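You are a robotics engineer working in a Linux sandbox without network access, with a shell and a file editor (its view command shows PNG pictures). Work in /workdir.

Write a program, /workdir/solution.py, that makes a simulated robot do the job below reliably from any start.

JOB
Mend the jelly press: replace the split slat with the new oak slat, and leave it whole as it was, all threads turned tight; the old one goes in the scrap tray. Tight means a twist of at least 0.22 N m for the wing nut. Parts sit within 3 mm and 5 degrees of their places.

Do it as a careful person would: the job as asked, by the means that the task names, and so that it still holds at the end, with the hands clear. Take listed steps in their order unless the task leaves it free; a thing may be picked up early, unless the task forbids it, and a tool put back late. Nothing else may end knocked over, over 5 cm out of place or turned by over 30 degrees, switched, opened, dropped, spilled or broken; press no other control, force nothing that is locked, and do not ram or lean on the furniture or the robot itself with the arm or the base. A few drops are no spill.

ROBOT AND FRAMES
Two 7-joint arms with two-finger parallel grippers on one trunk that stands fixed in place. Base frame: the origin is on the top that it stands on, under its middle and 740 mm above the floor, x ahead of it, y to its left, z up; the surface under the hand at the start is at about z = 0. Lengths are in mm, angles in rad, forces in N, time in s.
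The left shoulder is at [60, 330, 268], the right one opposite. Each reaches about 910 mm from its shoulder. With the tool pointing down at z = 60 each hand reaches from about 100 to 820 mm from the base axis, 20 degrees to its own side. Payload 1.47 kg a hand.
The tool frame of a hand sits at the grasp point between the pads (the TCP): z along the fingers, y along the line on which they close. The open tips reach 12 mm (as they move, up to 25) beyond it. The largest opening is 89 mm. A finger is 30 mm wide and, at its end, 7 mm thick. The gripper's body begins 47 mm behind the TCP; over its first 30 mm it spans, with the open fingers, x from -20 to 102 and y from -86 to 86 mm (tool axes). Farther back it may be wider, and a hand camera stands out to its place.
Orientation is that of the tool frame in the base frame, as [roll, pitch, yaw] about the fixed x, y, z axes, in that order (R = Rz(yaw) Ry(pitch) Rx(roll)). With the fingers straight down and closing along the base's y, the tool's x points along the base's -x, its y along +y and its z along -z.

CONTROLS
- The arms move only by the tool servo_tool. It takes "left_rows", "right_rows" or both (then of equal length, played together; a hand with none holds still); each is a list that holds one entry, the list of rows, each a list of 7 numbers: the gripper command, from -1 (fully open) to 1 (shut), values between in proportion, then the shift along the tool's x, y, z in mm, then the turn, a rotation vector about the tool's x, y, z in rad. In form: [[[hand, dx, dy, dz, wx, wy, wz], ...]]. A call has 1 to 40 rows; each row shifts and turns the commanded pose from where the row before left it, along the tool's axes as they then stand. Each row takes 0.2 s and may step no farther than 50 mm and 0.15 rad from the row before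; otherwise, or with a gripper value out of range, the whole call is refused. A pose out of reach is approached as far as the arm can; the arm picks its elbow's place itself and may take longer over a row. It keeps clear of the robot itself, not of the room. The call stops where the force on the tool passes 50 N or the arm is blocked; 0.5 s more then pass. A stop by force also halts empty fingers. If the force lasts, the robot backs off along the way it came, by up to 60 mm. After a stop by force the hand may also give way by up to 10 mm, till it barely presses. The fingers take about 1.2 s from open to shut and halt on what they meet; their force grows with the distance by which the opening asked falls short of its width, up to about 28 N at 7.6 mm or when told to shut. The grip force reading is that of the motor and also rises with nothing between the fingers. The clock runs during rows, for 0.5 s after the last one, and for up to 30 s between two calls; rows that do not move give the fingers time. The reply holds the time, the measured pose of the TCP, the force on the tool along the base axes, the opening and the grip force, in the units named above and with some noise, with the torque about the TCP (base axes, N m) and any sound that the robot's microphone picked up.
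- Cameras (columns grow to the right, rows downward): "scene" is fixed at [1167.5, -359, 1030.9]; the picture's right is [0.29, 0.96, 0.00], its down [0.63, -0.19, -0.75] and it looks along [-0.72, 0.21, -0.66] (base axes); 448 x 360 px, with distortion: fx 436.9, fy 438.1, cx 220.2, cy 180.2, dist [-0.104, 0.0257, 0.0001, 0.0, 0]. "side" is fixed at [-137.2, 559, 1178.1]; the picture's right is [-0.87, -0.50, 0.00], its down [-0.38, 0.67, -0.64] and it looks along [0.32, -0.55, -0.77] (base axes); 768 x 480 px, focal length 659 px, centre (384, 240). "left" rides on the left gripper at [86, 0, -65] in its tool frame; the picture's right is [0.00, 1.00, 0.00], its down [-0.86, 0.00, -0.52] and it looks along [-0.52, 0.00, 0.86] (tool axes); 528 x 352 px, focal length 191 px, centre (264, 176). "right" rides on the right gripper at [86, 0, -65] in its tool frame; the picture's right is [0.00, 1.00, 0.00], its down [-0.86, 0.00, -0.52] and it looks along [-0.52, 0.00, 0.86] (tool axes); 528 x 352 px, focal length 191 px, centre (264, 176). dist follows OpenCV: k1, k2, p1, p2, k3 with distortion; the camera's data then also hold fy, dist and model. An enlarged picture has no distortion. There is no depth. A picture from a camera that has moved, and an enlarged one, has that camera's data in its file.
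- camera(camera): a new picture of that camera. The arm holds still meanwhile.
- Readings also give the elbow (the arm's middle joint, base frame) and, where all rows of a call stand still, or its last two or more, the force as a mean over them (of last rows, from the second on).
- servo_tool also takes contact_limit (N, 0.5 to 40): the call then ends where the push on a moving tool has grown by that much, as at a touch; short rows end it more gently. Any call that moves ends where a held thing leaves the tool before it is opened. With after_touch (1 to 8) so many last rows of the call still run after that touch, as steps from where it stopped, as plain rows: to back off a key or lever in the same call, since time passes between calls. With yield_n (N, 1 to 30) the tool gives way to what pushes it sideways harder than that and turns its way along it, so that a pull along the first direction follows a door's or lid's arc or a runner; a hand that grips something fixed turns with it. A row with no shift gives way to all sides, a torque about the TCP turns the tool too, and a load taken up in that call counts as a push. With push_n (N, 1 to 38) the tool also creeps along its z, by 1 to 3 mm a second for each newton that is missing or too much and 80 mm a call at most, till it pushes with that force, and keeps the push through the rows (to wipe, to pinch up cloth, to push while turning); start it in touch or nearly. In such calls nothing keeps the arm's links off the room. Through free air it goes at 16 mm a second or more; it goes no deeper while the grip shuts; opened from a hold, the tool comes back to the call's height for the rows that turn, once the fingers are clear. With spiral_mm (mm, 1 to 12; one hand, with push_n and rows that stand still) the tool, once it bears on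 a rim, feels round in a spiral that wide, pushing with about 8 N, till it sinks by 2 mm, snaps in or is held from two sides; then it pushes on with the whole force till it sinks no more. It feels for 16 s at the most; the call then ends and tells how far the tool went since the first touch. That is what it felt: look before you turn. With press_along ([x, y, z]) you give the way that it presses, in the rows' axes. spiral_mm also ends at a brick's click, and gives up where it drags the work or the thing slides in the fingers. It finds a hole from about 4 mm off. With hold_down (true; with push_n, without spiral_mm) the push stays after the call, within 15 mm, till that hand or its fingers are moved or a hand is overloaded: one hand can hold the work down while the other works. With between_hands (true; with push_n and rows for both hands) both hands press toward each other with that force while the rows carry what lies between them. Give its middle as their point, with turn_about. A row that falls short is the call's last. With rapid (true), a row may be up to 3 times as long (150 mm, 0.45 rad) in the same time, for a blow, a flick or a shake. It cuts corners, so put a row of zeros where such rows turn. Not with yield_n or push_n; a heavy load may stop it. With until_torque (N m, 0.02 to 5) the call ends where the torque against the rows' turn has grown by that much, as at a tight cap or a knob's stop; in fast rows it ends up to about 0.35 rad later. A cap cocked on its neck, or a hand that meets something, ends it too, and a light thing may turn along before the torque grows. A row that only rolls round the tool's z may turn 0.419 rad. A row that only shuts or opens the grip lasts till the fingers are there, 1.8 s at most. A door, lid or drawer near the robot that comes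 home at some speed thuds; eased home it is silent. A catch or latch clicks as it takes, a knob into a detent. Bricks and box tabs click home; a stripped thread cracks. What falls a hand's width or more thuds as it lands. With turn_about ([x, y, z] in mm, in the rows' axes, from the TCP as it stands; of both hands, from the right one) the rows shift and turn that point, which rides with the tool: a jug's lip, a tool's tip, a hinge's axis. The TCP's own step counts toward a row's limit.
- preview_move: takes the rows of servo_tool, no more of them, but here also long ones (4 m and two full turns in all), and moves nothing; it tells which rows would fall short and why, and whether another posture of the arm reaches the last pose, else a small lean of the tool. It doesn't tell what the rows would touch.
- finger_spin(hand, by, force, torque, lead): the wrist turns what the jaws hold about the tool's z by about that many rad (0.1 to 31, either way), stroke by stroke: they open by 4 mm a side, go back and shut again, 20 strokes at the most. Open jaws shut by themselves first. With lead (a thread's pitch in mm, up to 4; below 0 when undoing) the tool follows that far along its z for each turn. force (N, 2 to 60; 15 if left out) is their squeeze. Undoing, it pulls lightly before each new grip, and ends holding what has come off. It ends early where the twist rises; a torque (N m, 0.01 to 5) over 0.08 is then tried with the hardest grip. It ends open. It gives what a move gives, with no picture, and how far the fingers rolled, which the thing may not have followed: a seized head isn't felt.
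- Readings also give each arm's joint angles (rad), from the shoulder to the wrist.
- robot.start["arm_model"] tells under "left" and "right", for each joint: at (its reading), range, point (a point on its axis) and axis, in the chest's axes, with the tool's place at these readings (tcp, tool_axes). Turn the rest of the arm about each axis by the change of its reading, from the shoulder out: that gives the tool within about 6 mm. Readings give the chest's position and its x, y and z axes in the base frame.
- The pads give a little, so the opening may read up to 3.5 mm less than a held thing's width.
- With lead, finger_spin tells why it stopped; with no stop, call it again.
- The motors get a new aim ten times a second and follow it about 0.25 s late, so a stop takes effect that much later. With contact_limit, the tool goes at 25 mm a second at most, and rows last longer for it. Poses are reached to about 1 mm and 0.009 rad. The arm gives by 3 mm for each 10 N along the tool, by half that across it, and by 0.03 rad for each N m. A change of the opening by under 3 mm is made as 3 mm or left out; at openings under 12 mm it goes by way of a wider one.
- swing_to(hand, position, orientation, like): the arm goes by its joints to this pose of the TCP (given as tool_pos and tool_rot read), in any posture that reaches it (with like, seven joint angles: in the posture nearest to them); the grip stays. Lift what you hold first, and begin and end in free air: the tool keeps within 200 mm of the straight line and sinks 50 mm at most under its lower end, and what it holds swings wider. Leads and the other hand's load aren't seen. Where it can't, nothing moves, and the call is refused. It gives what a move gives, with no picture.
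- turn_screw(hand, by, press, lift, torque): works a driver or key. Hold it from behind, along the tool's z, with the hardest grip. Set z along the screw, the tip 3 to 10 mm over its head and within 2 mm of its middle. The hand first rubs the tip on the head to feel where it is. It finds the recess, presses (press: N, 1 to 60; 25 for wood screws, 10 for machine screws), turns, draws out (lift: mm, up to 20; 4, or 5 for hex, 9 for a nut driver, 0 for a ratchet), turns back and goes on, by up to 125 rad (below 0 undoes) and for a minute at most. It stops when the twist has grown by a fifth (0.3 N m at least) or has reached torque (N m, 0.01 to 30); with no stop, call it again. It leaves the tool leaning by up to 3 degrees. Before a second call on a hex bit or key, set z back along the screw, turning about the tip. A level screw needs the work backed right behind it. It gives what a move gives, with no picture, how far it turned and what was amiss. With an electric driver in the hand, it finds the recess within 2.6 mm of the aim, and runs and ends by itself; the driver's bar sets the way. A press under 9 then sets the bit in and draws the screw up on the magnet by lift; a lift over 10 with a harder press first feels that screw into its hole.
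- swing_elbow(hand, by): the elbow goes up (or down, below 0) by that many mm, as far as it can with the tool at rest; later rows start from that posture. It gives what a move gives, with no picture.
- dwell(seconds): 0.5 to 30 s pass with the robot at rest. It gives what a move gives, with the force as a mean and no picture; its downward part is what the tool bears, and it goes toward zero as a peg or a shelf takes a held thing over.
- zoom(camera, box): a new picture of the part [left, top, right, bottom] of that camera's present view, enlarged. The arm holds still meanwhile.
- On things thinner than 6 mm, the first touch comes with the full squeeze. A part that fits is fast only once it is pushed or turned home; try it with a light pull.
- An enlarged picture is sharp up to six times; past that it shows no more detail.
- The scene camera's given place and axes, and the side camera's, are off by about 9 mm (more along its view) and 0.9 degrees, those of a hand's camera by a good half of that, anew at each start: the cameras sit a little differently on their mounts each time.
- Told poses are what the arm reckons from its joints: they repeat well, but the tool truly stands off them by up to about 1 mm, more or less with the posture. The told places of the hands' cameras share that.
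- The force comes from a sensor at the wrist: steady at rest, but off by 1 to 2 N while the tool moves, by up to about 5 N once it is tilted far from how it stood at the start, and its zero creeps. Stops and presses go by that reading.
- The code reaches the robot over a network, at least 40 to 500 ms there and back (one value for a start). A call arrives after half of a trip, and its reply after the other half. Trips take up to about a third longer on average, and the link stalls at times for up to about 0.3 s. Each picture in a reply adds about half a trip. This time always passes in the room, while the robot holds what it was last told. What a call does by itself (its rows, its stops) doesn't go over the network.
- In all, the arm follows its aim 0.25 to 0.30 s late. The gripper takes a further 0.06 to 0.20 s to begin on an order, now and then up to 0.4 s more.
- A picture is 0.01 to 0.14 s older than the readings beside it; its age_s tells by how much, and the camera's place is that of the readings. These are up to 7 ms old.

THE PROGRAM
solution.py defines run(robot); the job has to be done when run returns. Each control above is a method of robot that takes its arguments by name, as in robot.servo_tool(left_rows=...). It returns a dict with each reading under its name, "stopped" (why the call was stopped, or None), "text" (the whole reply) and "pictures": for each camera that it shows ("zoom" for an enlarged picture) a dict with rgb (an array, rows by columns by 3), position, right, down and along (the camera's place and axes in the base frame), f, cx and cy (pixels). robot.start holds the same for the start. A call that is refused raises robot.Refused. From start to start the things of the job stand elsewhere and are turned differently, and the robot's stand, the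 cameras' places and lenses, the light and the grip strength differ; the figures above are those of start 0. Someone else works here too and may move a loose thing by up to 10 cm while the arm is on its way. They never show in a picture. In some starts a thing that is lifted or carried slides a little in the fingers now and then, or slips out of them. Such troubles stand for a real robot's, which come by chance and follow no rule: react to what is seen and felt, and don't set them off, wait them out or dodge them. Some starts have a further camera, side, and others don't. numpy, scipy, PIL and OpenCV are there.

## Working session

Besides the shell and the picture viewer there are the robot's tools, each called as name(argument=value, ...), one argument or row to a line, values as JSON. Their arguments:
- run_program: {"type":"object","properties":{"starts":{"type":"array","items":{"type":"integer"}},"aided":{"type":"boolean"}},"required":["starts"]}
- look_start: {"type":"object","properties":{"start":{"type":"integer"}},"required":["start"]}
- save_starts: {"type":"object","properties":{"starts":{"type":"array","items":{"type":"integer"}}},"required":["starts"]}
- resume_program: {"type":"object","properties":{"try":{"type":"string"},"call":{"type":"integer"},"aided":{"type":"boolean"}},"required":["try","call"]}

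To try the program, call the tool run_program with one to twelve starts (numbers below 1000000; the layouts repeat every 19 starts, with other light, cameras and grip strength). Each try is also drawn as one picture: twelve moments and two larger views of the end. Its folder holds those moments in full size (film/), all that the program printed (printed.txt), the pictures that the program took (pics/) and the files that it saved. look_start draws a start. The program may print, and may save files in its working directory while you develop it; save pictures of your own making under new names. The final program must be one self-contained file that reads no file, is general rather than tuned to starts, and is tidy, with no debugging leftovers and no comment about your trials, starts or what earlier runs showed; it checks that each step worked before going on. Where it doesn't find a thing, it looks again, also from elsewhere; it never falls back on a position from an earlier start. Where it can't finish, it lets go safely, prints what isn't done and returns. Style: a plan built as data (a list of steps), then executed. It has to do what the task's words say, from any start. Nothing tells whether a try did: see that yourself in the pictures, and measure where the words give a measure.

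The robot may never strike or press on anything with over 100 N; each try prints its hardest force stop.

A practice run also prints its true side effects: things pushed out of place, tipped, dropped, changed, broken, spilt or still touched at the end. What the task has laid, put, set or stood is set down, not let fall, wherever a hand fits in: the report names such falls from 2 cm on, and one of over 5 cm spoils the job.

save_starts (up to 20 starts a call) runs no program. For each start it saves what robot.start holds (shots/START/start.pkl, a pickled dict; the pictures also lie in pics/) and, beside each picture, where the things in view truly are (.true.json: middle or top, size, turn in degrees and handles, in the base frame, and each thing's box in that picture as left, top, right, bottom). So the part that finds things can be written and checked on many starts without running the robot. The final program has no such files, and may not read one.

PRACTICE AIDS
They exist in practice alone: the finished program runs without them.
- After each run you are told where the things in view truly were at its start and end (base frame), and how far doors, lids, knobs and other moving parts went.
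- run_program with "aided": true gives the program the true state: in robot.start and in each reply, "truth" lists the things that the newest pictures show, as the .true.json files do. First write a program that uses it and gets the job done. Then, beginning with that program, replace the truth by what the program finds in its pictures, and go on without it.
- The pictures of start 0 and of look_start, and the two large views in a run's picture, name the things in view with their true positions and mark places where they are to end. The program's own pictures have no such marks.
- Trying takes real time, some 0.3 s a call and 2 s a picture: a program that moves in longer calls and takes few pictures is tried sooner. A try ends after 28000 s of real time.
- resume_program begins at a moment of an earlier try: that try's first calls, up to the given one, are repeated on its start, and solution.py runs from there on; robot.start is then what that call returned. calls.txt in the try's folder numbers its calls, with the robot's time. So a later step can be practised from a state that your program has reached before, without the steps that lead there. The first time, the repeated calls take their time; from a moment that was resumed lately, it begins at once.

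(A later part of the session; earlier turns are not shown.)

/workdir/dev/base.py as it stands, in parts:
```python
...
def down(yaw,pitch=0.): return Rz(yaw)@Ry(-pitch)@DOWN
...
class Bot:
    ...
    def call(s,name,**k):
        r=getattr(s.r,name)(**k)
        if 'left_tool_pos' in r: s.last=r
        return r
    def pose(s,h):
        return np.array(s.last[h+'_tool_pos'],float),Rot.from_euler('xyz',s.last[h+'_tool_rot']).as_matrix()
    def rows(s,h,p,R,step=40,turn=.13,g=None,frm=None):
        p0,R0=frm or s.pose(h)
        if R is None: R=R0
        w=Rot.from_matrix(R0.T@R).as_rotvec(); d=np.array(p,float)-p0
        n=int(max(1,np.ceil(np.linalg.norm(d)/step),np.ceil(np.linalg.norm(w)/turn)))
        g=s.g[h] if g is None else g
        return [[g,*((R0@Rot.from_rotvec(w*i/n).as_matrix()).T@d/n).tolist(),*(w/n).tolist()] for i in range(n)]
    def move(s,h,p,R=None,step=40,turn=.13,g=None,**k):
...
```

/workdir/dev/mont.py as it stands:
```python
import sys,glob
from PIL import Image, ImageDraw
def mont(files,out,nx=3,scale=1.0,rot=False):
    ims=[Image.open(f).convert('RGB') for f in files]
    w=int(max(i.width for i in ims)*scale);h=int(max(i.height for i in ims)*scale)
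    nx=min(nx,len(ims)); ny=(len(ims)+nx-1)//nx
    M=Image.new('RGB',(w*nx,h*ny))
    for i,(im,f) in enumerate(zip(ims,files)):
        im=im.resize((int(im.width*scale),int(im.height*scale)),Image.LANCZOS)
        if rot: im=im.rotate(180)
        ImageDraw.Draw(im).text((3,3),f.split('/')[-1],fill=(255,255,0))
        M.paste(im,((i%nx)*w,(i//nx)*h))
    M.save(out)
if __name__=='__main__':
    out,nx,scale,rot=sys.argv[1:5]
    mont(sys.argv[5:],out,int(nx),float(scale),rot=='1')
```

```bash
cd /workdir; d=$(ls -d runs/* | tail -1); grep -v -e ^zoom $d/printed.txt | sed -e 's/ J \[.*//' -e "s/'size[^]]*], //g" | cut -c1-220 | grep -v -e 'right grip' -e ^back -e ^ret | head -80; python3 dev/mont.py pics/a.png 3 1 1 $d/pics/*_zoom.png
```

```text
left move [300 400 450] -> [299.  400.5 450.4] F [0.0, 0.0, -0.1] w 88.9
right move [257.6 -26.1 300. ] -> [257.7 -26.  301.1] F [-0.1, 0.1, 0.1] w 88.9
right move [257.6 -26.1 300. ] -> [257.9 -26.3 299.9] F [-0.3, -0.3, 0.0] w 88.9
right move [257.6 -26.1 300. ] -> [257.5 -25.5 299.4] F [0.1, 0.1, -0.1] w 88.9
right move [257.6 -26.1 300. ] -> [258.  -26.5 299.9] F [-0.1, -0.1, -0.1] w 88.9
right move [257.6 -26.1 300. ] -> [257.3 -26.4 300.1] F [0.0, -0.1, 0.0] w 88.9
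right move [257.6 -26.1 300. ] -> [257.7 -25.7 300.2] F [0.0, -0.1, 0.2] w 88.9
zero [257.6 -25.6 300.3] yaw 64.8 F [0.0, -0.2, 0.2] T [0.02, 0.01, 0.0] w 88.9 0.0 J7 2.602 None []
zero [257.6 -25.6 300.3] yaw 64.8 F [0.0, -0.2, 0.2] T [0.03, 0.0, 0.0] w 88.9 0.1 J7 2.602 None []
zero [257.6 -25.6 300.3] yaw 64.8 F [0.0, -0.4, 0.0] T [0.06, 0.0, 0.0] w 88.9 0.1 J7 2.602 None []
x.3 [257.6 -25.6 300.3] yaw 64.8 F [0.0, -0.3, 0.2] T [0.04, 0.01, 0.0] w 88.9 0.1 J7 2.602 None []
x.3 [257.3 -26.6 299.9] yaw 64.8 F [0.1, -0.1, 0.1] T [0.01, 0.01, 0.0] w 88.9 0.1 J7 2.601 None []
x.3 [257.3 -26.5 299.9] yaw 64.8 F [-0.2, 0.0, 0.1] T [0.0, -0.02, 0.0] w 88.9 0.0 J7 2.601 None []
z1 [257.4 -26.5 298.8] yaw 64.8 F [0.0, -0.2, 0.0] T [0.02, 0.0, 0.0] w 88.9 0.0 J7 2.601 None []
z1 [257.2 -26.5 297.8] yaw 64.8 F [0.0, -0.3, 0.2] T [0.04, 0.0, 0.01] w 88.9 0.1 J7 2.599 None []
z1 [257.3 -26.7 296.8] yaw 64.8 F [0.1, -0.1, 0.1] T [0.01, 0.02, 0.0] w 88.9 0.1 J7 2.599 None []
y5 [252.5 -24.2 296.9] yaw 64.7 F [-0.1, -0.3, -0.3] T [0.05, -0.01, 0.0] w 88.9 0.1 J7 2.608 None []
y5 [248.  -21.8 296.8] yaw 64.8 F [0.1, -0.1, 0.0] T [0.02, 0.02, 0.0] w 88.9 0.0 J7 2.616 None []
y5 [243.1 -20.3 296.9] yaw 64.8 F [0.1, -0.3, -0.2] T [0.05, 0.02, 0.0] w 88.9 0.1 J7 2.621 None []
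right move [257.6 -26.1 230. ] -> [257.4 -25.5 230.4] F [-0.1, -0.3, 0.1] w 49.9
right move [257.6 -26.1 219. ] -> [258.  -26.7 218.7] F [-0.1, -0.2, 0.2] w 49.9
right move [257.6 -26.1 219. ] -> [257.4 -25.9 219.1] F [-0.2, 0.1, 0.2] w 49.9
turn [257.1 -25.8 219. ] yaw 65.1 F [-0.9, 0.4, 0.0] T [0.0, 0.0, -0.06] w 17.2 28.0 J7 2.583 None []
turn [257.1 -25.8 219. ] yaw 65.8 F [-0.2, 0.2, 0.1] T [-0.01, 0.04, -0.06] w 17.2 28.3 J7 2.573 None []
turn [257.1 -25.8 219. ] yaw 66.3 F [0.0, 0.0, 0.2] T [0.01, 0.02, -0.05] w 17.2 27.2 J7 2.566 None []
turn [257.1 -25.8 219. ] yaw 66.9 F [-0.2, 0.2, 0.6] T [-0.02, -0.01, -0.05] w 17.2 28.2 J7 2.555 None []
turn [257.1 -25.8 219. ] yaw 67.6 F [-0.2, 0.3, 0.2] T [-0.02, -0.01, -0.05] w 17.2 28.3 J7 2.545 None []
turn [257.4 -25.  220.1] yaw -114.9 F [0.4, 2.4, 0.1] T [0.05, -0.05, 0.02] w 17.2 27.9 J7 -0.272 None []
pull [257.4 -25.  220.1] yaw -114.9 F [2.1, 5.0, -4.3] T [0.09, -0.1, 0.0] w 17.2 27.9 J7 -0.272 None []
right move [257.6 -26.1 220. ] -> [257.3 -26.7 220.2] F [0.0, -0.2, 0.2] w 49.9
right move [257.6 -26.1 220. ] -> [257.5 -25.6 220.2] F [-0.5, -0.2, 0.0] w 49.9
turn 1 [257.4 -25.2 221.1] yaw -114.7 F [-0.2, 0.6, 0.9] T [0.02, 0.06, 0.03] w 17.2 27.9 J7 -0.278 None []
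pull [257.4 -25.2 221.1] yaw -114.8 F [0.4, 0.8, -2.2] T [0.01, 0.01, 0.03] w 17.2 27.7 J7 -0.276 None []
[{'name': 'wing nut', 'centre': [332.0, 131.0, 202.0], 'yaw': -115.0, 'tilt': 0, 'foot_top_z': [191.0, 213.0]}, {'name': 'wing nut', 'centre': [257.0, -26.0, 203.0], 'yaw': -116.0, 'tilt': 0, 'foot_top_z': [192.0, 214.0]
right move [257.6 -26.1 221. ] -> [258.2 -26.  221.1] F [0.0, 0.0, -0.1] w 49.9
right move [257.6 -26.1 221. ] -> [256.8 -26.9 221.3] F [0.3, 0.0, 0.3] w 49.9
turn 2 [257.7 -24.5 221.9] yaw -115.0 F [2.3, 5.8, -0.2] T [0.14, -0.15, -0.03] w 16.7 28.1 J7 -0.267 None []
pull [257.7 -24.6 221.9] yaw -115.0 F [3.3, 7.0, -4.0] T [0.15, -0.1, -0.01] w 16.7 28.0 J7 -0.267 None []
right move [257.6 -26.1 222. ] -> [257.  -26.7 221.7] F [-0.1, 0.0, 0.1] w 49.9
right move [257.6 -26.1 222. ] -> [258.6 -26.1 222.2] F [-0.3, -0.1, -0.1] w 49.9
turn 3 [257.5 -25.6 223.5] yaw -114.6 F [-3.1, 0.6, 1.5] T [-0.02, 0.08, -0.04] w 16.7 27.4 J7 -0.271 None []
pull [257.6 -25.6 223.5] yaw -114.6 F [-2.1, 2.4, -2.8] T [0.04, -0.02, -0.03] w 16.7 28.4 J7 -0.272 None []
[{'name': 'wing nut', 'centre': [332.0, 131.0, 202.0], 'yaw': -115.0, 'tilt': 0, 'foot_top_z': [191.0, 213.0]}, {'name': 'wing nut', 'centre': [257.0, -26.0, 204.0], 'yaw': -117.0, 'tilt': 0, 'foot_top_z': [193.0, 215.0]
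right move [257.6 -26.1 223. ] -> [257.2 -25.9 223.1] F [-0.1, 0.1, 0.2] w 49.5
right move [257.6 -26.1 223. ] -> [258.  -26.1 222.9] F [0.1, -0.1, 0.0] w 49.5
turn 4 [257.5 -25.7 224. ] yaw -114.8 F [-2.0, 3.3, 0.4] T [-0.01, 0.0, -0.04] w 16.7 27.6 J7 -0.265 None []
pull [257.5 -25.7 224. ] yaw -114.8 F [-1.0, 4.7, -3.6] T [0.08, -0.09, -0.02] w 16.7 28.4 J7 -0.265 None []
right move [257.6 -26.1 224. ] -> [258.  -26.6 225. ] F [-0.3, -0.2, 0.1] w 49.5
right move [257.6 -26.1 224. ] -> [257.8 -26.2 223.6] F [0.0, 0.3, -0.1] w 49.5
turn 5 [257.4 -25.4 224.3] yaw -115.0 F [0.5, 3.3, 0.1] T [0.06, -0.01, -0.03] w 16.7 28.0 J7 -0.255 None []
pull [257.4 -25.5 224.3] yaw -114.6 F [1.7, 4.6, -4.0] T [0.09, -0.09, -0.04] w 16.7 27.9 J7 -0.262 None []
[{'name': 'wing nut', 'centre': [332.0, 131.0, 202.0], 'yaw': -115.0, 'tilt': 0, 'foot_top_z': [191.0, 213.0]}, {'name': 'wing nut', 'centre': [257.0, -26.0, 206.0], 'yaw': -116.0, 'tilt': 0, 'foot_top_z': [195.0, 217.0]
right move [257.6 -26.1 225. ] -> [257.3 -25.8 225.5] F [-0.1, 0.3, 0.3] w 49.9
right move [257.6 -26.1 225. ] -> [257.8 -26.1 224.4] F [-0.1, 0.4, 0.1] w 49.9
turn 6 [257.2 -25.9 225.1] yaw -114.7 F [0.2, 3.1, 0.2] T [0.03, 0.02, -0.04] w 16.7 27.9 J7 -0.257 None []
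pull [257.1 -26.  225.1] yaw -114.7 F [1.8, 5.1, -4.1] T [0.11, -0.01, -0.03] w 16.7 28.0 J7 -0.257 None []
right move [257.6 -26.1 226. ] -> [257.4 -26.3 225.9] F [-0.1, 0.2, 0.2] w 49.5
right move [257.6 -26.1 226. ] -> [257.6 -26.3 225.7] F [0.1, 0.4, 0.3] w 49.5
turn 7 [257.5 -25.5 226.6] yaw -114.7 F [0.4, 3.5, 0.4] T [0.05, 0.03, -0.03] w 16.7 28.0 J7 -0.258 None []
pull [257.5 -25.5 226.6] yaw -114.5 F [2.2, 5.3, -3.4] T [0.04, -0.04, 0.02] w 16.7 27.7 J7 -0.264 None []
[{'name': 'wing nut', 'centre': [332.0, 131.0, 202.0], 'yaw': -115.0, 'tilt': 0, 'foot_top_z': [191.0, 213.0]}, {'name': 'wing nut', 'centre': [257.0, -27.0, 207.0], 'yaw': -117.0, 'tilt': 0, 'foot_top_z': [196.0, 218.0]
right move [257.6 -26.1 227. ] -> [257.6 -26.2 226.6] F [-0.2, 0.6, 0.2] w 49.5
right move [257.6 -26.1 227. ] -> [257.6 -26.2 226.7] F [-0.1, 0.3, 0.2] w 49.5
turn 8 [257.4 -25.8 228. ] yaw -114.9 F [-0.7, 0.9, 0.6] T [-0.04, -0.02, -0.04] w 16.5 27.6 J7 -0.255 None []
pull [257.3 -25.8 228. ] yaw -115.0 F [0.7, 1.9, -5.4] T [-0.05, -0.02, 0.03] w 16.5 27.7 J7 -0.255 None []
right move [257.6 -26.1 228. ] -> [257.3 -26.2 228. ] F [-0.1, 0.4, 0.2] w 49.5
right move [257.6 -26.1 228. ] -> [257.3 -26.2 228. ] F [0.1, 0.5, 0.1] w 49.5
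turn 9 [257.4 -25.9 229. ] yaw -114.8 F [-0.4, 0.6, 0.5] T [-0.06, -0.02, -0.04] w 16.5 27.8 J7 -0.257 None []
pull [257.3 -25.9 229. ] yaw -114.9 F [1.1, 1.6, -5.7] T [-0.01, 0.01, 0.01] w 16.5 27.8 J7 -0.257 None []
[{'name': 'wing nut', 'centre': [332.0, 131.0, 202.0], 'yaw': -115.0, 'tilt': 0, 'foot_top_z': [191.0, 213.0]}, {'name': 'wing nut', 'centre': [257.0, -27.0, 208.0], 'yaw': -117.0, 'tilt': 0, 'foot_top_z': [197.0, 219.0]
right move [257.6 -26.1 229. ] -> [257.8 -26.1 229.4] F [0.1, 0.7, 0.2] w 49.5
right move [257.6 -26.1 229. ] -> [257.4 -25.7 229. ] F [0.3, 0.3, 0.5] w 49.5
turn 10 [257.  -25.8 229.9] yaw -115.2 F [0.0, 0.5, 0.0] T [0.0, 0.04, -0.04] w 16.5 27.6 J7 -0.244 None []
pull [257.  -25.8 229.9] yaw -115.2 F [1.0, 1.6, -5.4] T [0.0, 0.02, 0.02] w 16.5 27.8 J7 -0.243 None []
right move [257.6 -26.1 230. ] -> [258.1 -26.5 230.6] F [0.4, 0.3, 0.1] w 50.4
right move [257.6 -26.1 230. ] -> [257.7 -25.9 229.9] F [0.2, 0.5, 0.0] w 50.4
turn 11 [257.4 -26.1 230.5] yaw -115.0 F [-0.4, 0.4, 0.4] T [-0.05, 0.01, -0.03] w 16.5 28.2 J7 -0.253 None []
pull [257.3 -26.1 230.5] yaw -115.1 F [1.0, 1.9, -5.4] T [-0.07, 0.02, 0.03] w 16.5 27.8 J7 -0.253 None []
[{'name': 'wing nut', 'centre': [332.0, 131.0, 202.0], 'yaw': -115.0, 'tilt': 0, 'foot_top_z': [191.0, 213.0]}, {'name': 'wing nut', 'centre': [257.0, -27.0, 209.0], 'yaw': -118.0, 'tilt': 0, 'foot_top_z': [198.0, 220.0]
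right move [257.6 -26.1 231. ] -> [258.1 -25.3 230.9] F [0.2, 0.3, 0.2] w 50.4
```

```bash
cd /workdir; cat > dev/ex5.py <<'E'
def run(robot):
    b=Bot(robot); h='right'
    b.move('left',[300,400,450],down(0))
    p,R=b.pose(h); T=np.array([280.,0,330]); RT=down(np.radians(-100))
    r=b.call('servo_tool',right_rows=[b.rows(h,T,RT)])
    rng=np.random.default_rng(0); cmd=T.copy(); log=[]
    for size,ax in [(0.3,'xy'),(0.7,'xy'),(2,'xy'),(8,'xy'),(1,'z'),(5,'z'),(20,'z')]:
        for i in range(14):
            d=rng.normal(size=3)*([1,1,0] if ax=='xy' else [0,0,1]); d*=size/np.linalg.norm(d)
            if np.linalg.norm(cmd+d-T)>max(25,size*1.5): d=-d
            cmd=cmd+d
            r=b.call('servo_tool',right_rows=[[[-1,*(RT.T@d).tolist(),0,0,0]]])
            q,Q=b.pose(h)
            print(size,ax,np.round(d,2),'err',np.round(q-cmd,2),np.round(Rot.from_matrix(Q@RT.T).as_rotvec()*1000,1))
E
cat dev/base.py dev/ex5.py > solution.py
```

```text
(no output)
```

run_program(
  starts=[0],
  aided=true,
)

```text
start 0: the program ran to its end; ended at 109 s after 100 calls; force stops 0; side effects: none; picture: runs/006_start0/film.png
truly, at the start (base frame, mm): jelly press base middle [295.0, 53.0, 109.0], turned -115.0 degrees; oak slat middle [253.0, -267.0, 52.0], turned -89.0 degrees; oak slat middle [249.0, 44.0, 68.0], turned -79.0 degrees; oak slat middle [289.0, 7.0, 68.0], turned -7.0 degrees; oak slat middle [317.0, 12.0, 68.0], turned 29.0 degrees; oak slat middle [336.0, 33.0, 68.0], turned 65.0 degrees; oak slat middle [340.0, 61.0, 68.0], turned 101.0 degrees; oak slat middle [326.0, 86.0, 68.0], turned 137.0 degrees; oak slat middle [301.0, 98.0, 68.0], turned 173.0 degrees; oak slat middle [273.0, 93.0, 68.0], turned -151.0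 degrees; cage hoop middle [295.0, 53.0, 104.0], turned -115.0 degrees; filling collar middle [295.0, 53.0, 123.0], turned -115.0 degrees; press yoke middle [295.0, 53.0, 183.0], turned -115.0 degrees; wing nut middle [332.0, 131.0, 202.0], turned -115.0 degrees; wing nut middle [257.0, -26.0, 202.0], turned -115.0 degrees; split slat middle [253.0, 72.0, 68.0], turned -115.0 degrees
truly, at the end (base frame, mm): jelly press base middle [295.0, 53.0, 109.0], turned -115.0 degrees; oak slat middle [253.0, -267.0, 52.0], turned -89.0 degrees; oak slat middle [249.0, 44.0, 68.0], turned -79.0 degrees; oak slat middle [289.0, 7.0, 68.0], turned -7.0 degrees; oak slat middle [317.0, 12.0, 68.0], turned 29.0 degrees; oak slat middle [336.0, 33.0, 68.0], turned 65.0 degrees; oak slat middle [340.0, 61.0, 68.0], turned 101.0 degrees; oak slat middle [326.0, 86.0, 68.0], turned 137.0 degrees; oak slat middle [301.0, 98.0, 68.0], turned 173.0 degrees; oak slat middle [273.0, 93.0, 68.0], turned -151.0 degrees; cage hoop middle [295.0, 53.0, 104.0], turned -115.0 degrees; filling collar middle [295.0, 53.0, 123.0], turned -115.0 degrees; press yoke middle [295.0, 53.0, 183.0], turned -115.0 degrees; wing nut middle [332.0, 131.0, 202.0], turned -115.0 degrees; wing nut middle [257.0, -26.0, 202.0], turned -115.0 degrees; split slat middle [253.0, 72.0, 68.0], turned -115.0 degrees
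]
8 xy [-7.31 -3.26  0.  ] err [ 0.32 -0.27  0.1 ] [0.3 1.6 3.7]
8 xy [-3.99  6.94 -0.  ] err [ 0.31 -0.1   0.5 ] [0.3 1.6 3.7]
1 z [0. 0. 1.] err [ 0.11 -0.4   0.6 ] [0.6 3.5 3.7]
1 z [0. 0. 1.] err [ 0.21 -0.4   0.8 ] [0.6 3.5 3.7]
1 z [ 0. -0. -1.] err [ 0.11 -0.1   0.9 ] [0.6 3.5 3.7]
1 z [ 0. -0. -1.] err [ 0.11 -0.3   0.7 ] [0.6 3.5 3.7]
1 z [-0. -0.  1.] err [ 0.21 -0.2   0.7 ] [0.6 3.5 3.7]
1 z [-0. -0.  1.] err [ 0.21 -0.3   0.9 ] [0.6 3.5 3.7]
1 z [-0.  0.  1.] err [ 0.11 -0.    0.6 ] [0.6 3.5 3.7]
1 z [-0. -0. -1.] err [ 0.31 -0.3   0.5 ] [0.6 3.5 3.7]
1 z [ 0. -0. -1.] err [ 0.21 -0.3   0.6 ] [0.6 3.5 3.7]
1 z [ 0. -0. -1.] err [ 0.11 -0.2   0.4 ] [0.6 3.5 3.7]
1 z [-0.  0. -1.] err [ 0.01 -0.3   0.5 ] [0.6 3.5 3.7]
1 z [-0. -0.  1.] err [ 0.01 -0.4   0.5 ] [0.6 3.5 3.7]
1 z [ 0. -0.  1.] err [ 0.31 -0.4   0.5 ] [0.6 3.5 3.7]
1 z [-0. -0.  1.] err [ 0.01 -0.2   0.5 ] [0.6 3.5 3.7]
5 z [ 0.  0. -5.] err [ 0.11 -0.1   0.8 ] [0.6 3.5 3.7]
5 z [ 0. -0.  5.] err [ 0.11 -0.2   0.6 ] [0.3 1.6 3.7]
5 z [-0. -0. -5.] err [ 0.21 -0.    0.6 ] [0.6 3.5 3.7]
5 z [ 0. -0. -5.] err [0.31 0.2  0.8 ] [0.6 3.5 3.7]
5 z [ 0. -0.  5.] err [ 0.31 -0.1   1.2 ] [2.2 1.2 3.7]
5 z [ 0.  0. -5.] err [ 0.21 -0.    0.3 ] [0.6 3.5 3.7]
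5 z [0. 0. 5.] err [ 0.31 -0.4   0.9 ] [2.2 1.2 3.7]
5 z [-0.  0.  5.] err [ 0.01 -0.2   0.3 ] [0.6 3.5 3.7]
5 z [-0. -0. -5.] err [ 0.31 -0.    0.7 ] [0.6 3.5 3.7]
5 z [-0. -0. -5.] err [ 0.51 -0.    0.8 ] [0.6 3.5 3.7]
5 z [ 0. -0.  5.] err [ 0.21 -0.2   1.1 ] [2.2 1.2 3.7]
5 z [-0.  0.  5.] err [ 0.01 -0.4   0.4 ] [0.6 3.5 3.7]
5 z [-0.  0. -5.] err [ 0.01 -0.5   0.8 ] [0.6 3.5 3.7]
5 z [-0.  0. -5.] err [ 0.21 -0.4   0.7 ] [0.6 3.5 3.7]
20 z [ 0. -0. 20.] err [-0.09 -0.5   0.5 ] [0.6 3.5 3.7]
20 z [ -0.   0. -20.] err [ 0.31 -0.    0.2 ] [0.6 3.5 3.7]
20 z [ 0. -0. 20.] err [-0.39 -0.5   0.4 ] [0.6 3.5 3.7]
20 z [ -0.  -0. -20.] err [-0.09 -0.1   0.1 ] [0.6 3.5 3.7]
20 z [ 0. -0. 20.] err [ 0.41 -1.1   0.7 ] [0.6 3.5 3.7]
20 z [ -0.  -0. -20.] err [ 0.31 -0.2   1.1 ] [0.6 3.5 3.7]
20 z [-0. -0. 20.] err [ 0.01 -0.8   0.8 ] [0.3 1.6 3.7]
20 z [ -0.  -0. -20.] err [ 0.31 -0.3   1.2 ] [0.6 3.5 3.7]
20 z [-0.  0. 20.] err [-0.19 -0.6   0.8 ] [2.2 1.2 3.7]
20 z [  0.   0. -20.] err [ 0.11 -0.2   0.9 ] [0.6 3.5 3.7]
20 z [ 0.  0. 20.] err [-0.29 -0.5   0.9 ] [2.2 1.2 3.7]
20 z [  0.  -0. -20.] err [0.31 0.1  0.5 ] [0.6 3.5 3.7]
20 z [ 0. -0. 20.] err [-0.09 -0.4   0.8 ] [0.3 1.6 3.7]
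20 z [  0.  -0. -20.] err [ 0.11 -0.6   0.6 ] [0.6 3.5 3.7]
```

```bash
cd /workdir; d=$(ls -d runs/* | tail -1); cat $d/printed.txt | tr -s ' ' | head -80
```

```text
left move [300 400 450] -> [299.4 400.2 450.1] F [0.0, -0.1, -0.1] w 88.9 J [0.887, -0.888, -0.501, 1.925, -0.421, 2.002, -2.775]
0.3 xy [ 0.21 -0.22 0. ] err [-0.31 -0.08 0.8 ] [0.6 3.5 3.7]
0.3 xy [ 0.06 -0.29 0. ] err [-0.36 0.21 0.9 ] [0.6 3.5 3.7]
0.3 xy [ 0.24 0.18 -0. ] err [-0.61 0.04 0.9 ] [0.6 3.5 3.7]
0.3 xy [-0.27 -0.13 0. ] err [-0.34 0.17 0.8 ] [0.6 3.5 3.7]
0.3 xy [-0.3 -0.03 -0. ] err [-0.04 0.2 0.8 ] [0.6 3.5 3.7]
0.3 xy [-0.24 -0.18 -0. ] err [-0.1 -0.52 0.8 ] [0.3 1.6 3.7]
0.3 xy [ 0.11 0.28 -0. ] err [-0.11 0.3 0.4 ] [0.6 3.5 3.7]
0.3 xy [ 0.27 -0.13 0. ] err [-0.38 0.43 0.7 ] [0.6 3.5 3.7]
0.3 xy [ 0.3 0.03 -0. ] err [ 0.42 -0.2 0.8 ] [0.6 3.5 3.7]
0.3 xy [-0.27 -0.13 0. ] err [0.69 0.03 0.9 ] [0.6 3.5 3.7]
0.3 xy [-0.29 -0.06 -0. ] err [-0.51 -0.51 0.7 ] [0.3 1.6 3.7]
0.3 xy [0.28 0.11 0. ] err [-0.79 -0.62 0.5 ] [0.6 3.5 3.7]
0.3 xy [-0.29 -0.06 0. ] err [-0.5 -0.56 0.5 ] [0.6 3.5 3.7]
0.3 xy [ 0.23 -0.19 0. ] err [-0.63 -0.37 0.5 ] [0.6 3.5 3.7]
0.7 xy [0.61 0.35 0. ] err [ 0.27 -0.12 0.6 ] [0.6 3.5 3.7]
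0.7 xy [-0.15 0.68 0. ] err [ 0.31 -0.8 0.7 ] [0.6 3.5 3.7]
0.7 xy [0.57 0.41 0. ] err [-0.05 -0.22 0.6 ] [0.6 3.5 3.7]
0.7 xy [-0.7 -0. 0. ] err [ 0.65 -0.31 0.6 ] [0.6 3.5 3.7]
0.7 xy [-0.67 0.21 0. ] err [ 0.32 -0.22 0.4 ] [0.6 3.5 3.7]
0.7 xy [ 0.35 -0.6 -0. ] err [0.06 0.38 0.5 ] [0.6 3.5 3.7]
0.7 xy [-0.24 -0.66 0. ] err [-0.19 0.24 0.4 ] [0.6 3.5 3.7]
0.7 xy [-0.58 0.39 -0. ] err [ 0.39 -0.05 0.3 ] [0.6 3.5 3.7]
0.7 xy [0.54 0.45 0. ] err [-0.15 -0.6 0.3 ] [0.6 3.5 3.7]
0.7 xy [-0.7 0.02 0. ] err [ 0.55 -0.61 0.3 ] [0.6 3.5 3.7]
0.7 xy [ 0.6 -0.37 0. ] err [-0.04 -0.25 0.3 ] [0.6 3.5 3.7]
0.7 xy [-0.63 -0.31 0. ] err [0.58 0.07 0.3 ] [0.6 3.5 3.7]
0.7 xy [0.02 0.7 0. ] err [ 0.57 -0.63 0.3 ] [0.6 3.5 3.7]
0.7 xy [-0.6 -0.36 -0. ] err [0.07 0.13 0.3 ] [0.6 3.5 3.7]
2 xy [-1.79 0.88 0. ] err [ 0.06 -0.36 0.5 ] [0.3 1.6 3.7]
2 xy [ 1.73 -1.01 0. ] err [0.53 0.05 0.1 ] [0.6 3.5 3.7]
2 xy [-0.36 1.97 -0. ] err [-0.21 -0.72 0.2 ] [0.6 3.5 3.7]
2 xy [-1.89 0.64 0. ] err [-0.21 -0.26 0.7 ] [0.6 3.5 3.7]
2 xy [ 0.53 -1.93 -0. ] err [ 0.15 -0.03 0.7 ] [0.6 3.5 3.7]
2 xy [-1.88 0.68 0. ] err [-0.16 -0.21 0.6 ] [0.3 1.6 3.7]
2 xy [-0.3 -1.98 0. ] err [ 0.34 -0.23 0.6 ] [0.6 3.5 3.7]
2 xy [-1.75 -0.97 0. ] err [-0.21 -0.36 0.4 ] [0.6 3.5 3.7]
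2 xy [-1.97 0.34 -0. ] err [-0.34 -0.1 0.3 ] [0.6 3.5 3.7]
2 xy [ 1.64 -1.14 0. ] err [-0.29 -0.56 0.4 ] [0.6 3.5 3.7]
2 xy [ 1.35 -1.48 0. ] err [0.06 0.32 0.3 ] [0.6 3.5 3.7]
2 xy [1.3 1.52 0. ] err [ 0.16 -0.5 0.5 ] [0.3 1.6 3.7]
2 xy [1.36 1.46 0. ] err [ 0.09 -0.16 0.6 ] [0.6 3.5 3.7]
2 xy [-1.99 -0.19 -0. ] err [-0.31 -0.27 0.6 ] [0.3 1.6 3.7]
8 xy [-7.87 1.43 -0. ] err [-0.04 -0.7 0.4 ] [0.3 1.6 3.7]
8 xy [-5.62 -5.69 0. ] err [ 0.58 -0.51 0.6 ] [2.2 1.2 3.7]
8 xy [ 2.09 7.72 -0. ] err [-0.62 -0.23 0.4 ] [0.6 3.5 3.7]
8 xy [4.77 6.42 0. ] err [0.01 0.05 0.4 ] [0.6 3.5 3.7]
8 xy [-7.1 3.69 0. ] err [ 0.01 -0.74 0.5 ] [0.3 1.6 3.7]
8 xy [6.02 5.27 0. ] err [-0.21 -0.21 0.7 ] [0.6 3.5 3.7]
8 xy [ 5.32 -5.98 -0. ] err [ 0.58 -0.33 0.5 ] [0.6 3.5 3.7]
8 xy [-1.07 -7.93 0. ] err [-0.15 -0.21 0.4 ] [0.6 3.5 3.7]
8 xy [-7.69 2.22 -0. ] err [ 0.04 -0.43 0.4 ] [0.3 1.6 3.7]
8 xy [8. 0.18 0. ] err [-0.06 -0.01 0.6 ] [0.6 3.5 3.7]
8 xy [ 7.54 -2.66 -0. ] err [-0.11 -0.75 0.5 ] [0.6 3.5 3.7]
8 xy [-7.82 1.67 -0. ] err [ 0.32 -0.52 0.5 ] [0.3 1.6 3.7]
8 xy [-7.31 -3.26 0. ] err [ 0.32 -0.27 0.1 ] [0.3 1.6 3.7]
8 xy [-3.99 6.94 -0. ] err [ 0.31 -0.1 0.5 ] [0.3 1.6 3.7]
1 z [0. 0. 1.] err [ 0.11 -0.4 0.6 ] [0.6 3.5 3.7]
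1 z [0. 0. 1.] err [ 0.21 -0.4 0.8 ] [0.6 3.5 3.7]
1 z [ 0. -0. -1.] err [ 0.11 -0.1 0.9 ] [0.6 3.5 3.7]
1 z [ 0. -0. -1.] err [ 0.11 -0.3 0.7 ] [0.6 3.5 3.7]
1 z [-0. -0. 1.] err [ 0.21 -0.2 0.7 ] [0.6 3.5 3.7]
1 z [-0. -0. 1.] err [ 0.21 -0.3 0.9 ] [0.6 3.5 3.7]
1 z [-0. 0. 1.] err [ 0.11 -0. 0.6 ] [0.6 3.5 3.7]
1 z [-0. -0. -1.] err [ 0.31 -0.3 0.5 ] [0.6 3.5 3.7]
1 z [ 0. -0. -1.] err [ 0.21 -0.3 0.6 ] [0.6 3.5 3.7]
1 z [ 0. -0. -1.] err [ 0.11 -0.2 0.4 ] [0.6 3.5 3.7]
1 z [-0. 0. -1.] err [ 0.01 -0.3 0.5 ] [0.6 3.5 3.7]
1 z [-0. -0. 1.] err [ 0.01 -0.4 0.5 ] [0.6 3.5 3.7]
1 z [ 0. -0. 1.] err [ 0.31 -0.4 0.5 ] [0.6 3.5 3.7]
1 z [-0. -0. 1.] err [ 0.01 -0.2 0.5 ] [0.6 3.5 3.7]
5 z [ 0. 0. -5.] err [ 0.11 -0.1 0.8 ] [0.6 3.5 3.7]
5 z [ 0. -0. 5.] err [ 0.11 -0.2 0.6 ] [0.3 1.6 3.7]
5 z [-0. -0. -5.] err [ 0.21 -0. 0.6 ] [0.6 3.5 3.7]
5 z [ 0. -0. -5.] err [0.31 0.2 0.8 ] [0.6 3.5 3.7]
5 z [ 0. -0. 5.] err [ 0.31 -0.1 1.2 ] [2.2 1.2 3.7]
5 z [ 0. 0. -5.] err [ 0.21 -0. 0.3 ] [0.6 3.5 3.7]
5 z [0. 0. 5.] err [ 0.31 -0.4 0.9 ] [2.2 1.2 3.7]
5 z [-0. 0. 5.] err [ 0.01 -0.2 0.3 ] [0.6 3.5 3.7]
5 z [-0. -0. -5.] err [ 0.31 -0. 0.7 ] [0.6 3.5 3.7]
```

```bash
cd /workdir; cat > dev/base.py <<'E'
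import numpy as np, cv2, pickle
from scipy.spatial.transform import Rotation as Rot
np.set_printoptions(precision=2,suppress=True,linewidth=200)
rad=np.radians
def Rz(a):
    c,s=np.cos(a),np.sin(a); return np.array([[c,-s,0],[s,c,0],[0,0,1.]])
def Ry(a):
    c,s=np.cos(a),np.sin(a); return np.array([[c,0,s],[0,1,0],[-s,0,c]])
def Rx(a):
    c,s=np.cos(a),np.sin(a); return np.array([[1.,0,0],[0,c,-s],[0,s,c]])
DOWN=np.diag([-1.,1,-1])
def down(yaw,pitch=0.,roll=0.): return Rz(yaw)@Ry(-pitch)@Rx(roll)@DOWN
CAM=np.array([86.,0,-65])
Z=np.array([0,0,1.])
class Arm:
    def __init__(s,robot,h):
        s.r=robot; s.h=h; s.last=robot.start; s.g=1-2*s.width/89 if s.last[h+'_grip_force']<5 else 1.
        s.g=float(np.clip(s.g,-1,1))
        s.cp,s.cR=s.pose(); s.yaw=np.arctan2(-s.cR[1,0],-s.cR[0,0])
        if h=='right' and s.yaw>0.6: s.yaw-=2*np.pi
        if h=='left' and s.yaw<-0.6: s.yaw+=2*np.pi
    @property
    def width(s): return s.last[s.h+'_grip_width']
    @property
    def force(s): return np.array(s.last[s.h+'_wrist_force'])
    def pose(s):
        return np.array(s.last[s.h+'_tool_pos'],float),Rot.from_euler('xyz',s.last[s.h+'_tool_rot']).as_matrix()
    def show(s,tag=''):
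        p,R=s.pose(); r=s.last; h=s.h
        yaw=np.degrees(np.arctan2(-R[1,0],-R[0,0]))
        extra=[l for l in r['text'].split('\n') if not l.startswith(('left_','right_','chest','clock','left joints','right joints'))]
        print(tag,p,'yaw %.1f'%yaw,'F',r[h+'_wrist_force'],'T',r[h+'_ft_torque'],'w',r[h+'_grip_width'],r[h+'_grip_force'],'J7',r[h+'_joint angles'][6],r['stopped'] or '',extra or '')
    def play(s,poses,**k):
        rows=[]; p,R=s.cp,s.cR
        for q,Q in poses:
            rows.append([s.g,*(R.T@(q-p)).tolist(),*Rot.from_matrix(R.T@Q).as_rotvec().tolist()]); p,R=q,Q
        for i in range(0,len(rows),40):
            s.last=s.r.servo_tool(**{s.h+'_rows':[rows[i:i+40]]},**k)
            if s.last['stopped']: break
        mp,mR=s.pose()
        if s.last['stopped'] or 'push_n' in k or 'yield_n' in k or np.linalg.norm(mp-p)>6: s.cp,s.cR=mp,mR
        else: s.cp,s.cR=p,R
        return s.last
    def go(s,p=None,yaw=None,pitch=0.,roll=0.,step=40,turn=.14,tag=None,hold=0,**k):
        p=s.cp.copy() if p is None else np.array(p,float)
        yaw=s.yaw if yaw is None else yaw
        tilt0=Rot.from_matrix(Rz(-s.yaw)@s.cR@DOWN).as_rotvec(); tilt1=Rot.from_matrix(Ry(-pitch)@Rx(roll)).as_rotvec()
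        n=int(max(1,np.ceil(np.linalg.norm(p-s.cp)/step),np.ceil(np.hypot(yaw-s.yaw,np.linalg.norm(tilt1-tilt0))/turn)))
        poses=[(s.cp+(p-s.cp)*t,Rz(s.yaw+(yaw-s.yaw)*t)@Rot.from_rotvec(tilt0+(tilt1-tilt0)*t).as_matrix()@DOWN) for t in np.arange(1,n+1)/n]
        poses+=poses[-1:]*hold
        y0=s.yaw; r=s.play(poses,**k); s.yaw=yaw
        if r['stopped']:
            m=np.arctan2(-s.cR[1,0],-s.cR[0,0]); mid=(y0+yaw)/2; s.yaw=mid+(m-mid+np.pi)%(2*np.pi)-np.pi
        if tag or r['stopped']: s.show(tag or 'go')
        return r
    def shift(s,d,step=40,tag=None,hold=0,**k):
        d=np.array(d,float); n=int(max(1,np.ceil(np.linalg.norm(d)/step)))
        poses=[(s.cp+d*t,s.cR) for t in np.arange(1,n+1)/n]; poses+=poses[-1:]*hold
        r=s.play(poses,**k)
        if tag or r['stopped']: s.show(tag or 'shift')
        return r
    def sync(s,a=0.5):
        p,R=s.pose(); s.cp=s.cp+a*(p-s.cp); s.cR=s.cR@Rot.from_rotvec(a*Rot.from_matrix(s.cR.T@R).as_rotvec()).as_matrix()
    def fine(s,p,yaw=None,pitch=0.,roll=0.,tol=.35,**k):
        for i in range(6):
            s.go(p,yaw,pitch,roll,**k)
            if np.linalg.norm((s.pose()[0]-p)[:2])<tol and i: break
            s.sync(.6)
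    def spin(s,a,dz=0,turn=.4,tag=None,**k):
        n=int(np.ceil(abs(a)/turn)); y0=s.yaw
        r=s.play([(s.cp+Z*dz*t,Rz(a*t)@s.cR) for t in np.arange(1,n+1)/n],**k); s.yaw+=a
        if r['stopped']:
            m=np.arctan2(-s.cR[1,0],-s.cR[0,0]); mid=y0+a/2; s.yaw=mid+(m-mid+np.pi)%(2*np.pi)-np.pi
        if tag or r['stopped']: s.show(tag or 'spin')
        return r
    def grip(s,w,tag=None):
        s.g=float(np.clip(1-2*w/89.,-1,1)); r=s.play([(s.cp,s.cR)])
        if tag: s.show(tag)
        return r
    def zoom_at(s,P,half):
        p,R=s.pose()
        d=R.T@(np.array(P)-p)-CAM; z=d@[-.52,0,.8542]
        u=264+191.3*d[1]/z; v=176+191.3*(d@[-.8542,0,-.52])/z; hw=min(176,max(half*191.3/z,29.4))
        u=np.clip(u,hw*1.5,528-hw*1.5); v=np.clip(v,hw,352-hw)
        r=s.r.zoom(camera=s.h,box=[int(round(b)) for b in (u-hw*1.5,v-hw,u+hw*1.5,v+hw)])
        s.truth=r.get('truth')
        return r['pictures']['zoom']
def truth(robot,*names,cam='side'):
    r=robot.camera(camera=cam)
    L=[t for t in r['truth'] if t['name'] in names]
    for t in L: print('   TRUE',t['name'],t['centre'],t['yaw'],'tilt',t['tilt'],t['foot_top_z'])
    return L
E
cat > dev/ex6.py <<'E'
C=np.array([294.9,52.6,0]); YAW=rad(-115.2); U=Rz(YAW)@[1,0,0]; V=Rz(YAW)@[0,1,0]
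NP=[np.array([230.,-150,12]),np.array([230.,-200,12])]
YP=np.array([270.,245,12])
def undo(a,N,park):
    A=YAW-np.pi
    a.go(N+Z*300,A); a.grip(46)
    z=219.
    a.go(N+Z*240); a.fine(N+Z*z)
    for k in range(16):
        a.grip(0); a.spin(np.pi,.625); z+=.625
        if k>=11:
            f0=a.force[2]; a.shift(Z*3,step=1,hold=2,tag='pull%d'%k)
            if a.force[2]-f0>-2.5: break
            a.shift(-Z*3)
        a.grip(46); a.spin(-np.pi); a.fine(N+Z*z,A)
    a.zoom_at(N+Z*210,30)
    a.go(N+Z*270,step=15); a.zoom_at(N+Z*220,40)
    a.go(park+Z*258,rad(-90)); a.go(park+Z*33)
    a.shift(-Z*10,step=.8,contact_limit=3,tag='set')
    a.shift([0,0,0],hold=2,tag='zero')
    a.grip(46,'open'); a.zoom_at(park+Z*10,30); a.go(park+Z*288)
def run(robot):
    l=Arm(robot,'left'); a=Arm(robot,'right')
    l.go([250,480,450],0)
    undo(a,C+U*87,NP[0]); undo(a,C-U*87,NP[1]); truth(robot,'wing nut','jelly press base')
    a.go(C+Z*320,YAW+np.pi/2); a.grip(46); a.go(C+Z*270); a.fine(C+Z*251); a.zoom_at(C+Z*200,110)
    a.grip(0,'yoke'); a.shift(Z*30,step=3,contact_limit=12,hold=2,tag='lift'); a.zoom_at(C+Z*220,110); a.zoom_at(C+Z*210+U*87,25)
    a.go(C+Z*350,step=20,hold=2,tag='lifted'); truth(robot,'press yoke')
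    a.go(YP+Z*338,rad(-90)); a.go(YP+Z*135,hold=2,tag='pre'); a.shift(-Z*14,step=.8,contact_limit=6,tag='set')
    a.grip(46,'open'); truth(robot,'press yoke'); a.go(YP+Z*300)
    a.go(C+Z*300+[60,0,0],0);a.grip(89); a.zoom_at(C+Z*130,80)
    a.go(C+Z*250+[-60,0,0],0,0.5); a.zoom_at(C+Z*120,60)
    a.go(C+Z*300,0)
E
cat dev/base.py dev/ex6.py > solution.py
```

```text
(no output)
```

run_program(
  starts=[0],
  aided=true,
)

```text
start 0: the program ran to its end; ended at 401 s after 246 calls; force stops 0; side effects: none; picture: runs/007_start0/film.png
truly, at the start (base frame, mm): jelly press base middle [295.0, 53.0, 109.0], turned -115.0 degrees; oak slat middle [253.0, -267.0, 52.0], turned -89.0 degrees; oak slat middle [249.0, 44.0, 68.0], turned -79.0 degrees; oak slat middle [289.0, 7.0, 68.0], turned -7.0 degrees; oak slat middle [317.0, 12.0, 68.0], turned 29.0 degrees; oak slat middle [336.0, 33.0, 68.0], turned 65.0 degrees; oak slat middle [340.0, 61.0, 68.0], turned 101.0 degrees; oak slat middle [326.0, 86.0, 68.0], turned 137.0 degrees; oak slat middle [301.0, 98.0, 68.0], turned 173.0 degrees; oak slat middle [273.0, 93.0, 68.0], turned -151.0 degrees; cage hoop middle [295.0, 53.0, 104.0], turned -115.0 degrees; filling collar middle [295.0, 53.0, 123.0], turned -115.0 degrees; press yoke middle [295.0, 53.0, 183.0], turned -115.0 degrees; wing nut middle [332.0, 131.0, 202.0], turned -115.0 degrees; wing nut middle [257.0, -26.0, 202.0], turned -115.0 degrees; split slat middle [253.0, 72.0, 68.0], turned -115.0 degrees
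truly, at the end (base frame, mm): jelly press base middle [295.0, 52.0, 109.0], turned -115.0 degrees; oak slat middle [253.0, -267.0, 52.0], turned -89.0 degrees; oak slat middle [250.0, 44.0, 68.0], turned -79.0 degrees; oak slat middle [263.0, 19.0, 68.0], turned -43.0 degrees; oak slat middle [289.0, 7.0, 68.0], turned -7.0 degrees; oak slat middle [317.0, 12.0, 68.0], turned 29.0 degrees; oak slat middle [337.0, 32.0, 68.0], turned 65.0 degrees; oak slat middle [340.0, 61.0, 68.0], turned 101.0 degrees; oak slat middle [327.0, 86.0, 68.0], turned 137.0 degrees; oak slat middle [301.0, 98.0, 68.0], turned 173.0 degrees; oak slat middle [273.0, 93.0, 68.0], turned -151.0 degrees; cage hoop middle [295.0, 52.0, 104.0], turned -115.0 degrees; filling collar middle [295.0, 52.0, 123.0], turned -115.0 degrees; press yoke middle [270.0, 243.0, 70.0], turned -180.0 degrees; wing nut middle [229.0, -201.0, 23.0], turned 89.0 degrees; wing nut middle [230.0, -151.0, 23.0], turned -90.0 degrees
ong as the tool got ["stopped in row 10 (right hand): the force on the tool changed by as much as was asked; the commanded pose now lies on the row's line, as far along as the tool got"]
zero [ 230.5 -150.1   40.2] yaw -90.4 F [-0.1, 0.4, 0.4] T [-0.05, -0.02, 0.0] w 17.2 28.1 J7 -0.803  
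open [ 230.5 -150.1   40.2] yaw -89.9 F [-0.1, 0.6, 0.3] T [-0.08, -0.02, 0.0] w 46.0 0.2 J7 -0.812  
pull11 [331.8 131.4 226.4] yaw -115.4 F [1.4, 2.0, -7.8] T [-0.01, 0.01, 0.03] w 17.2 27.8 J7 -0.03  
pull12 [331.9 131.3 230.6] yaw -115.2 F [0.6, 0.1, -0.2] T [-0.01, 0.09, -0.01] w 17.2 27.6 J7 -0.026  
set [ 229.8 -199.6   40. ] yaw -90.1 F [0.1, 0.4, 0.2] T [-0.06, 0.02, -0.01] w 17.2 28.0 J7 -0.899 stopped in row 9 (right hand): the force on the tool changed by as much as was asked; the commanded pose now lies on the row's line, as far along as the tool got ["stopped in row 9 (right hand): the force on the tool changed by as much as was asked; the commanded pose now lies on the row's line, as far along as the tool got"]
zero [ 229.8 -199.6   40. ] yaw -90.1 F [0.2, 0.3, 0.1] T [-0.03, 0.03, -0.01] w 17.2 28.0 J7 -0.899  
open [ 229.8 -199.6   39.9] yaw -90.1 F [0.2, 0.6, -0.3] T [-0.08, 0.03, -0.01] w 46.0 0.1 J7 -0.899  
   TRUE jelly press base [295.0, 52.0, 109.0] -115.0 tilt 0 [12.0, 205.0]
   TRUE wing nut [229.0, -201.0, 23.0] 89.0 tilt 0 [12.0, 34.0]
   TRUE wing nut [230.0, -151.0, 23.0] -90.0 tilt 0 [12.0, 34.0]
yoke [294.8  52.5 251. ] yaw -25.3 F [0.2, 0.4, 0.0] T [-0.04, 0.03, -0.01] w 18.0 28.0 J7 -1.684  
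lift [294.2  52.2 280.4] yaw -25.3 F [0.1, 0.5, -5.5] T [-0.08, 0.01, -0.02] w 18.0 28.4 J7 -1.684  
lifted [293.8  52.2 348.9] yaw -25.3 F [0.3, 0.7, -5.3] T [-0.1, 0.04, -0.01] w 18.0 27.9 J7 -1.684  
   TRUE press yoke [294.0, 52.0, 281.0] -115.0 tilt 0 [223.0, 339.0]
pre [268.9 244.6 147. ] yaw -89.9 F [0.4, 0.7, -5.5] T [-0.1, 0.06, -0.01] w 18.0 27.6 J7 -0.332  
set [269.2 245.1 138.6] yaw -89.9 F [0.3, 0.5, -4.1] T [-0.04, 0.0, -0.01] w 18.0 27.8 J7 -0.328 stopped in row 15 (right hand): the force on the tool changed by as much as was asked; the commanded pose now lies on the row's line, as far along as the tool got ["stopped in row 15 (right hand): the force on the tool changed by as much as was asked; the commanded pose now lies on the row's line, as far along as the tool got"]
open [269.2 245.2 138.5] yaw -89.9 F [0.3, 0.5, 0.2] T [-0.08, 0.04, -0.01] w 45.5 0.1 J7 -0.328  
   TRUE press yoke [270.0, 243.0, 70.0] -180.0 tilt 0 [12.0, 128.0]
```

```bash
cd /workdir; d=$(ls -d runs/* | tail -1); tail -1 $d/calls.txt; python3 dev/mont.py pics/a.png 3 1 1 $d/pics/*_zoom.png
```

```text
246 400.9 s servo_tool
```

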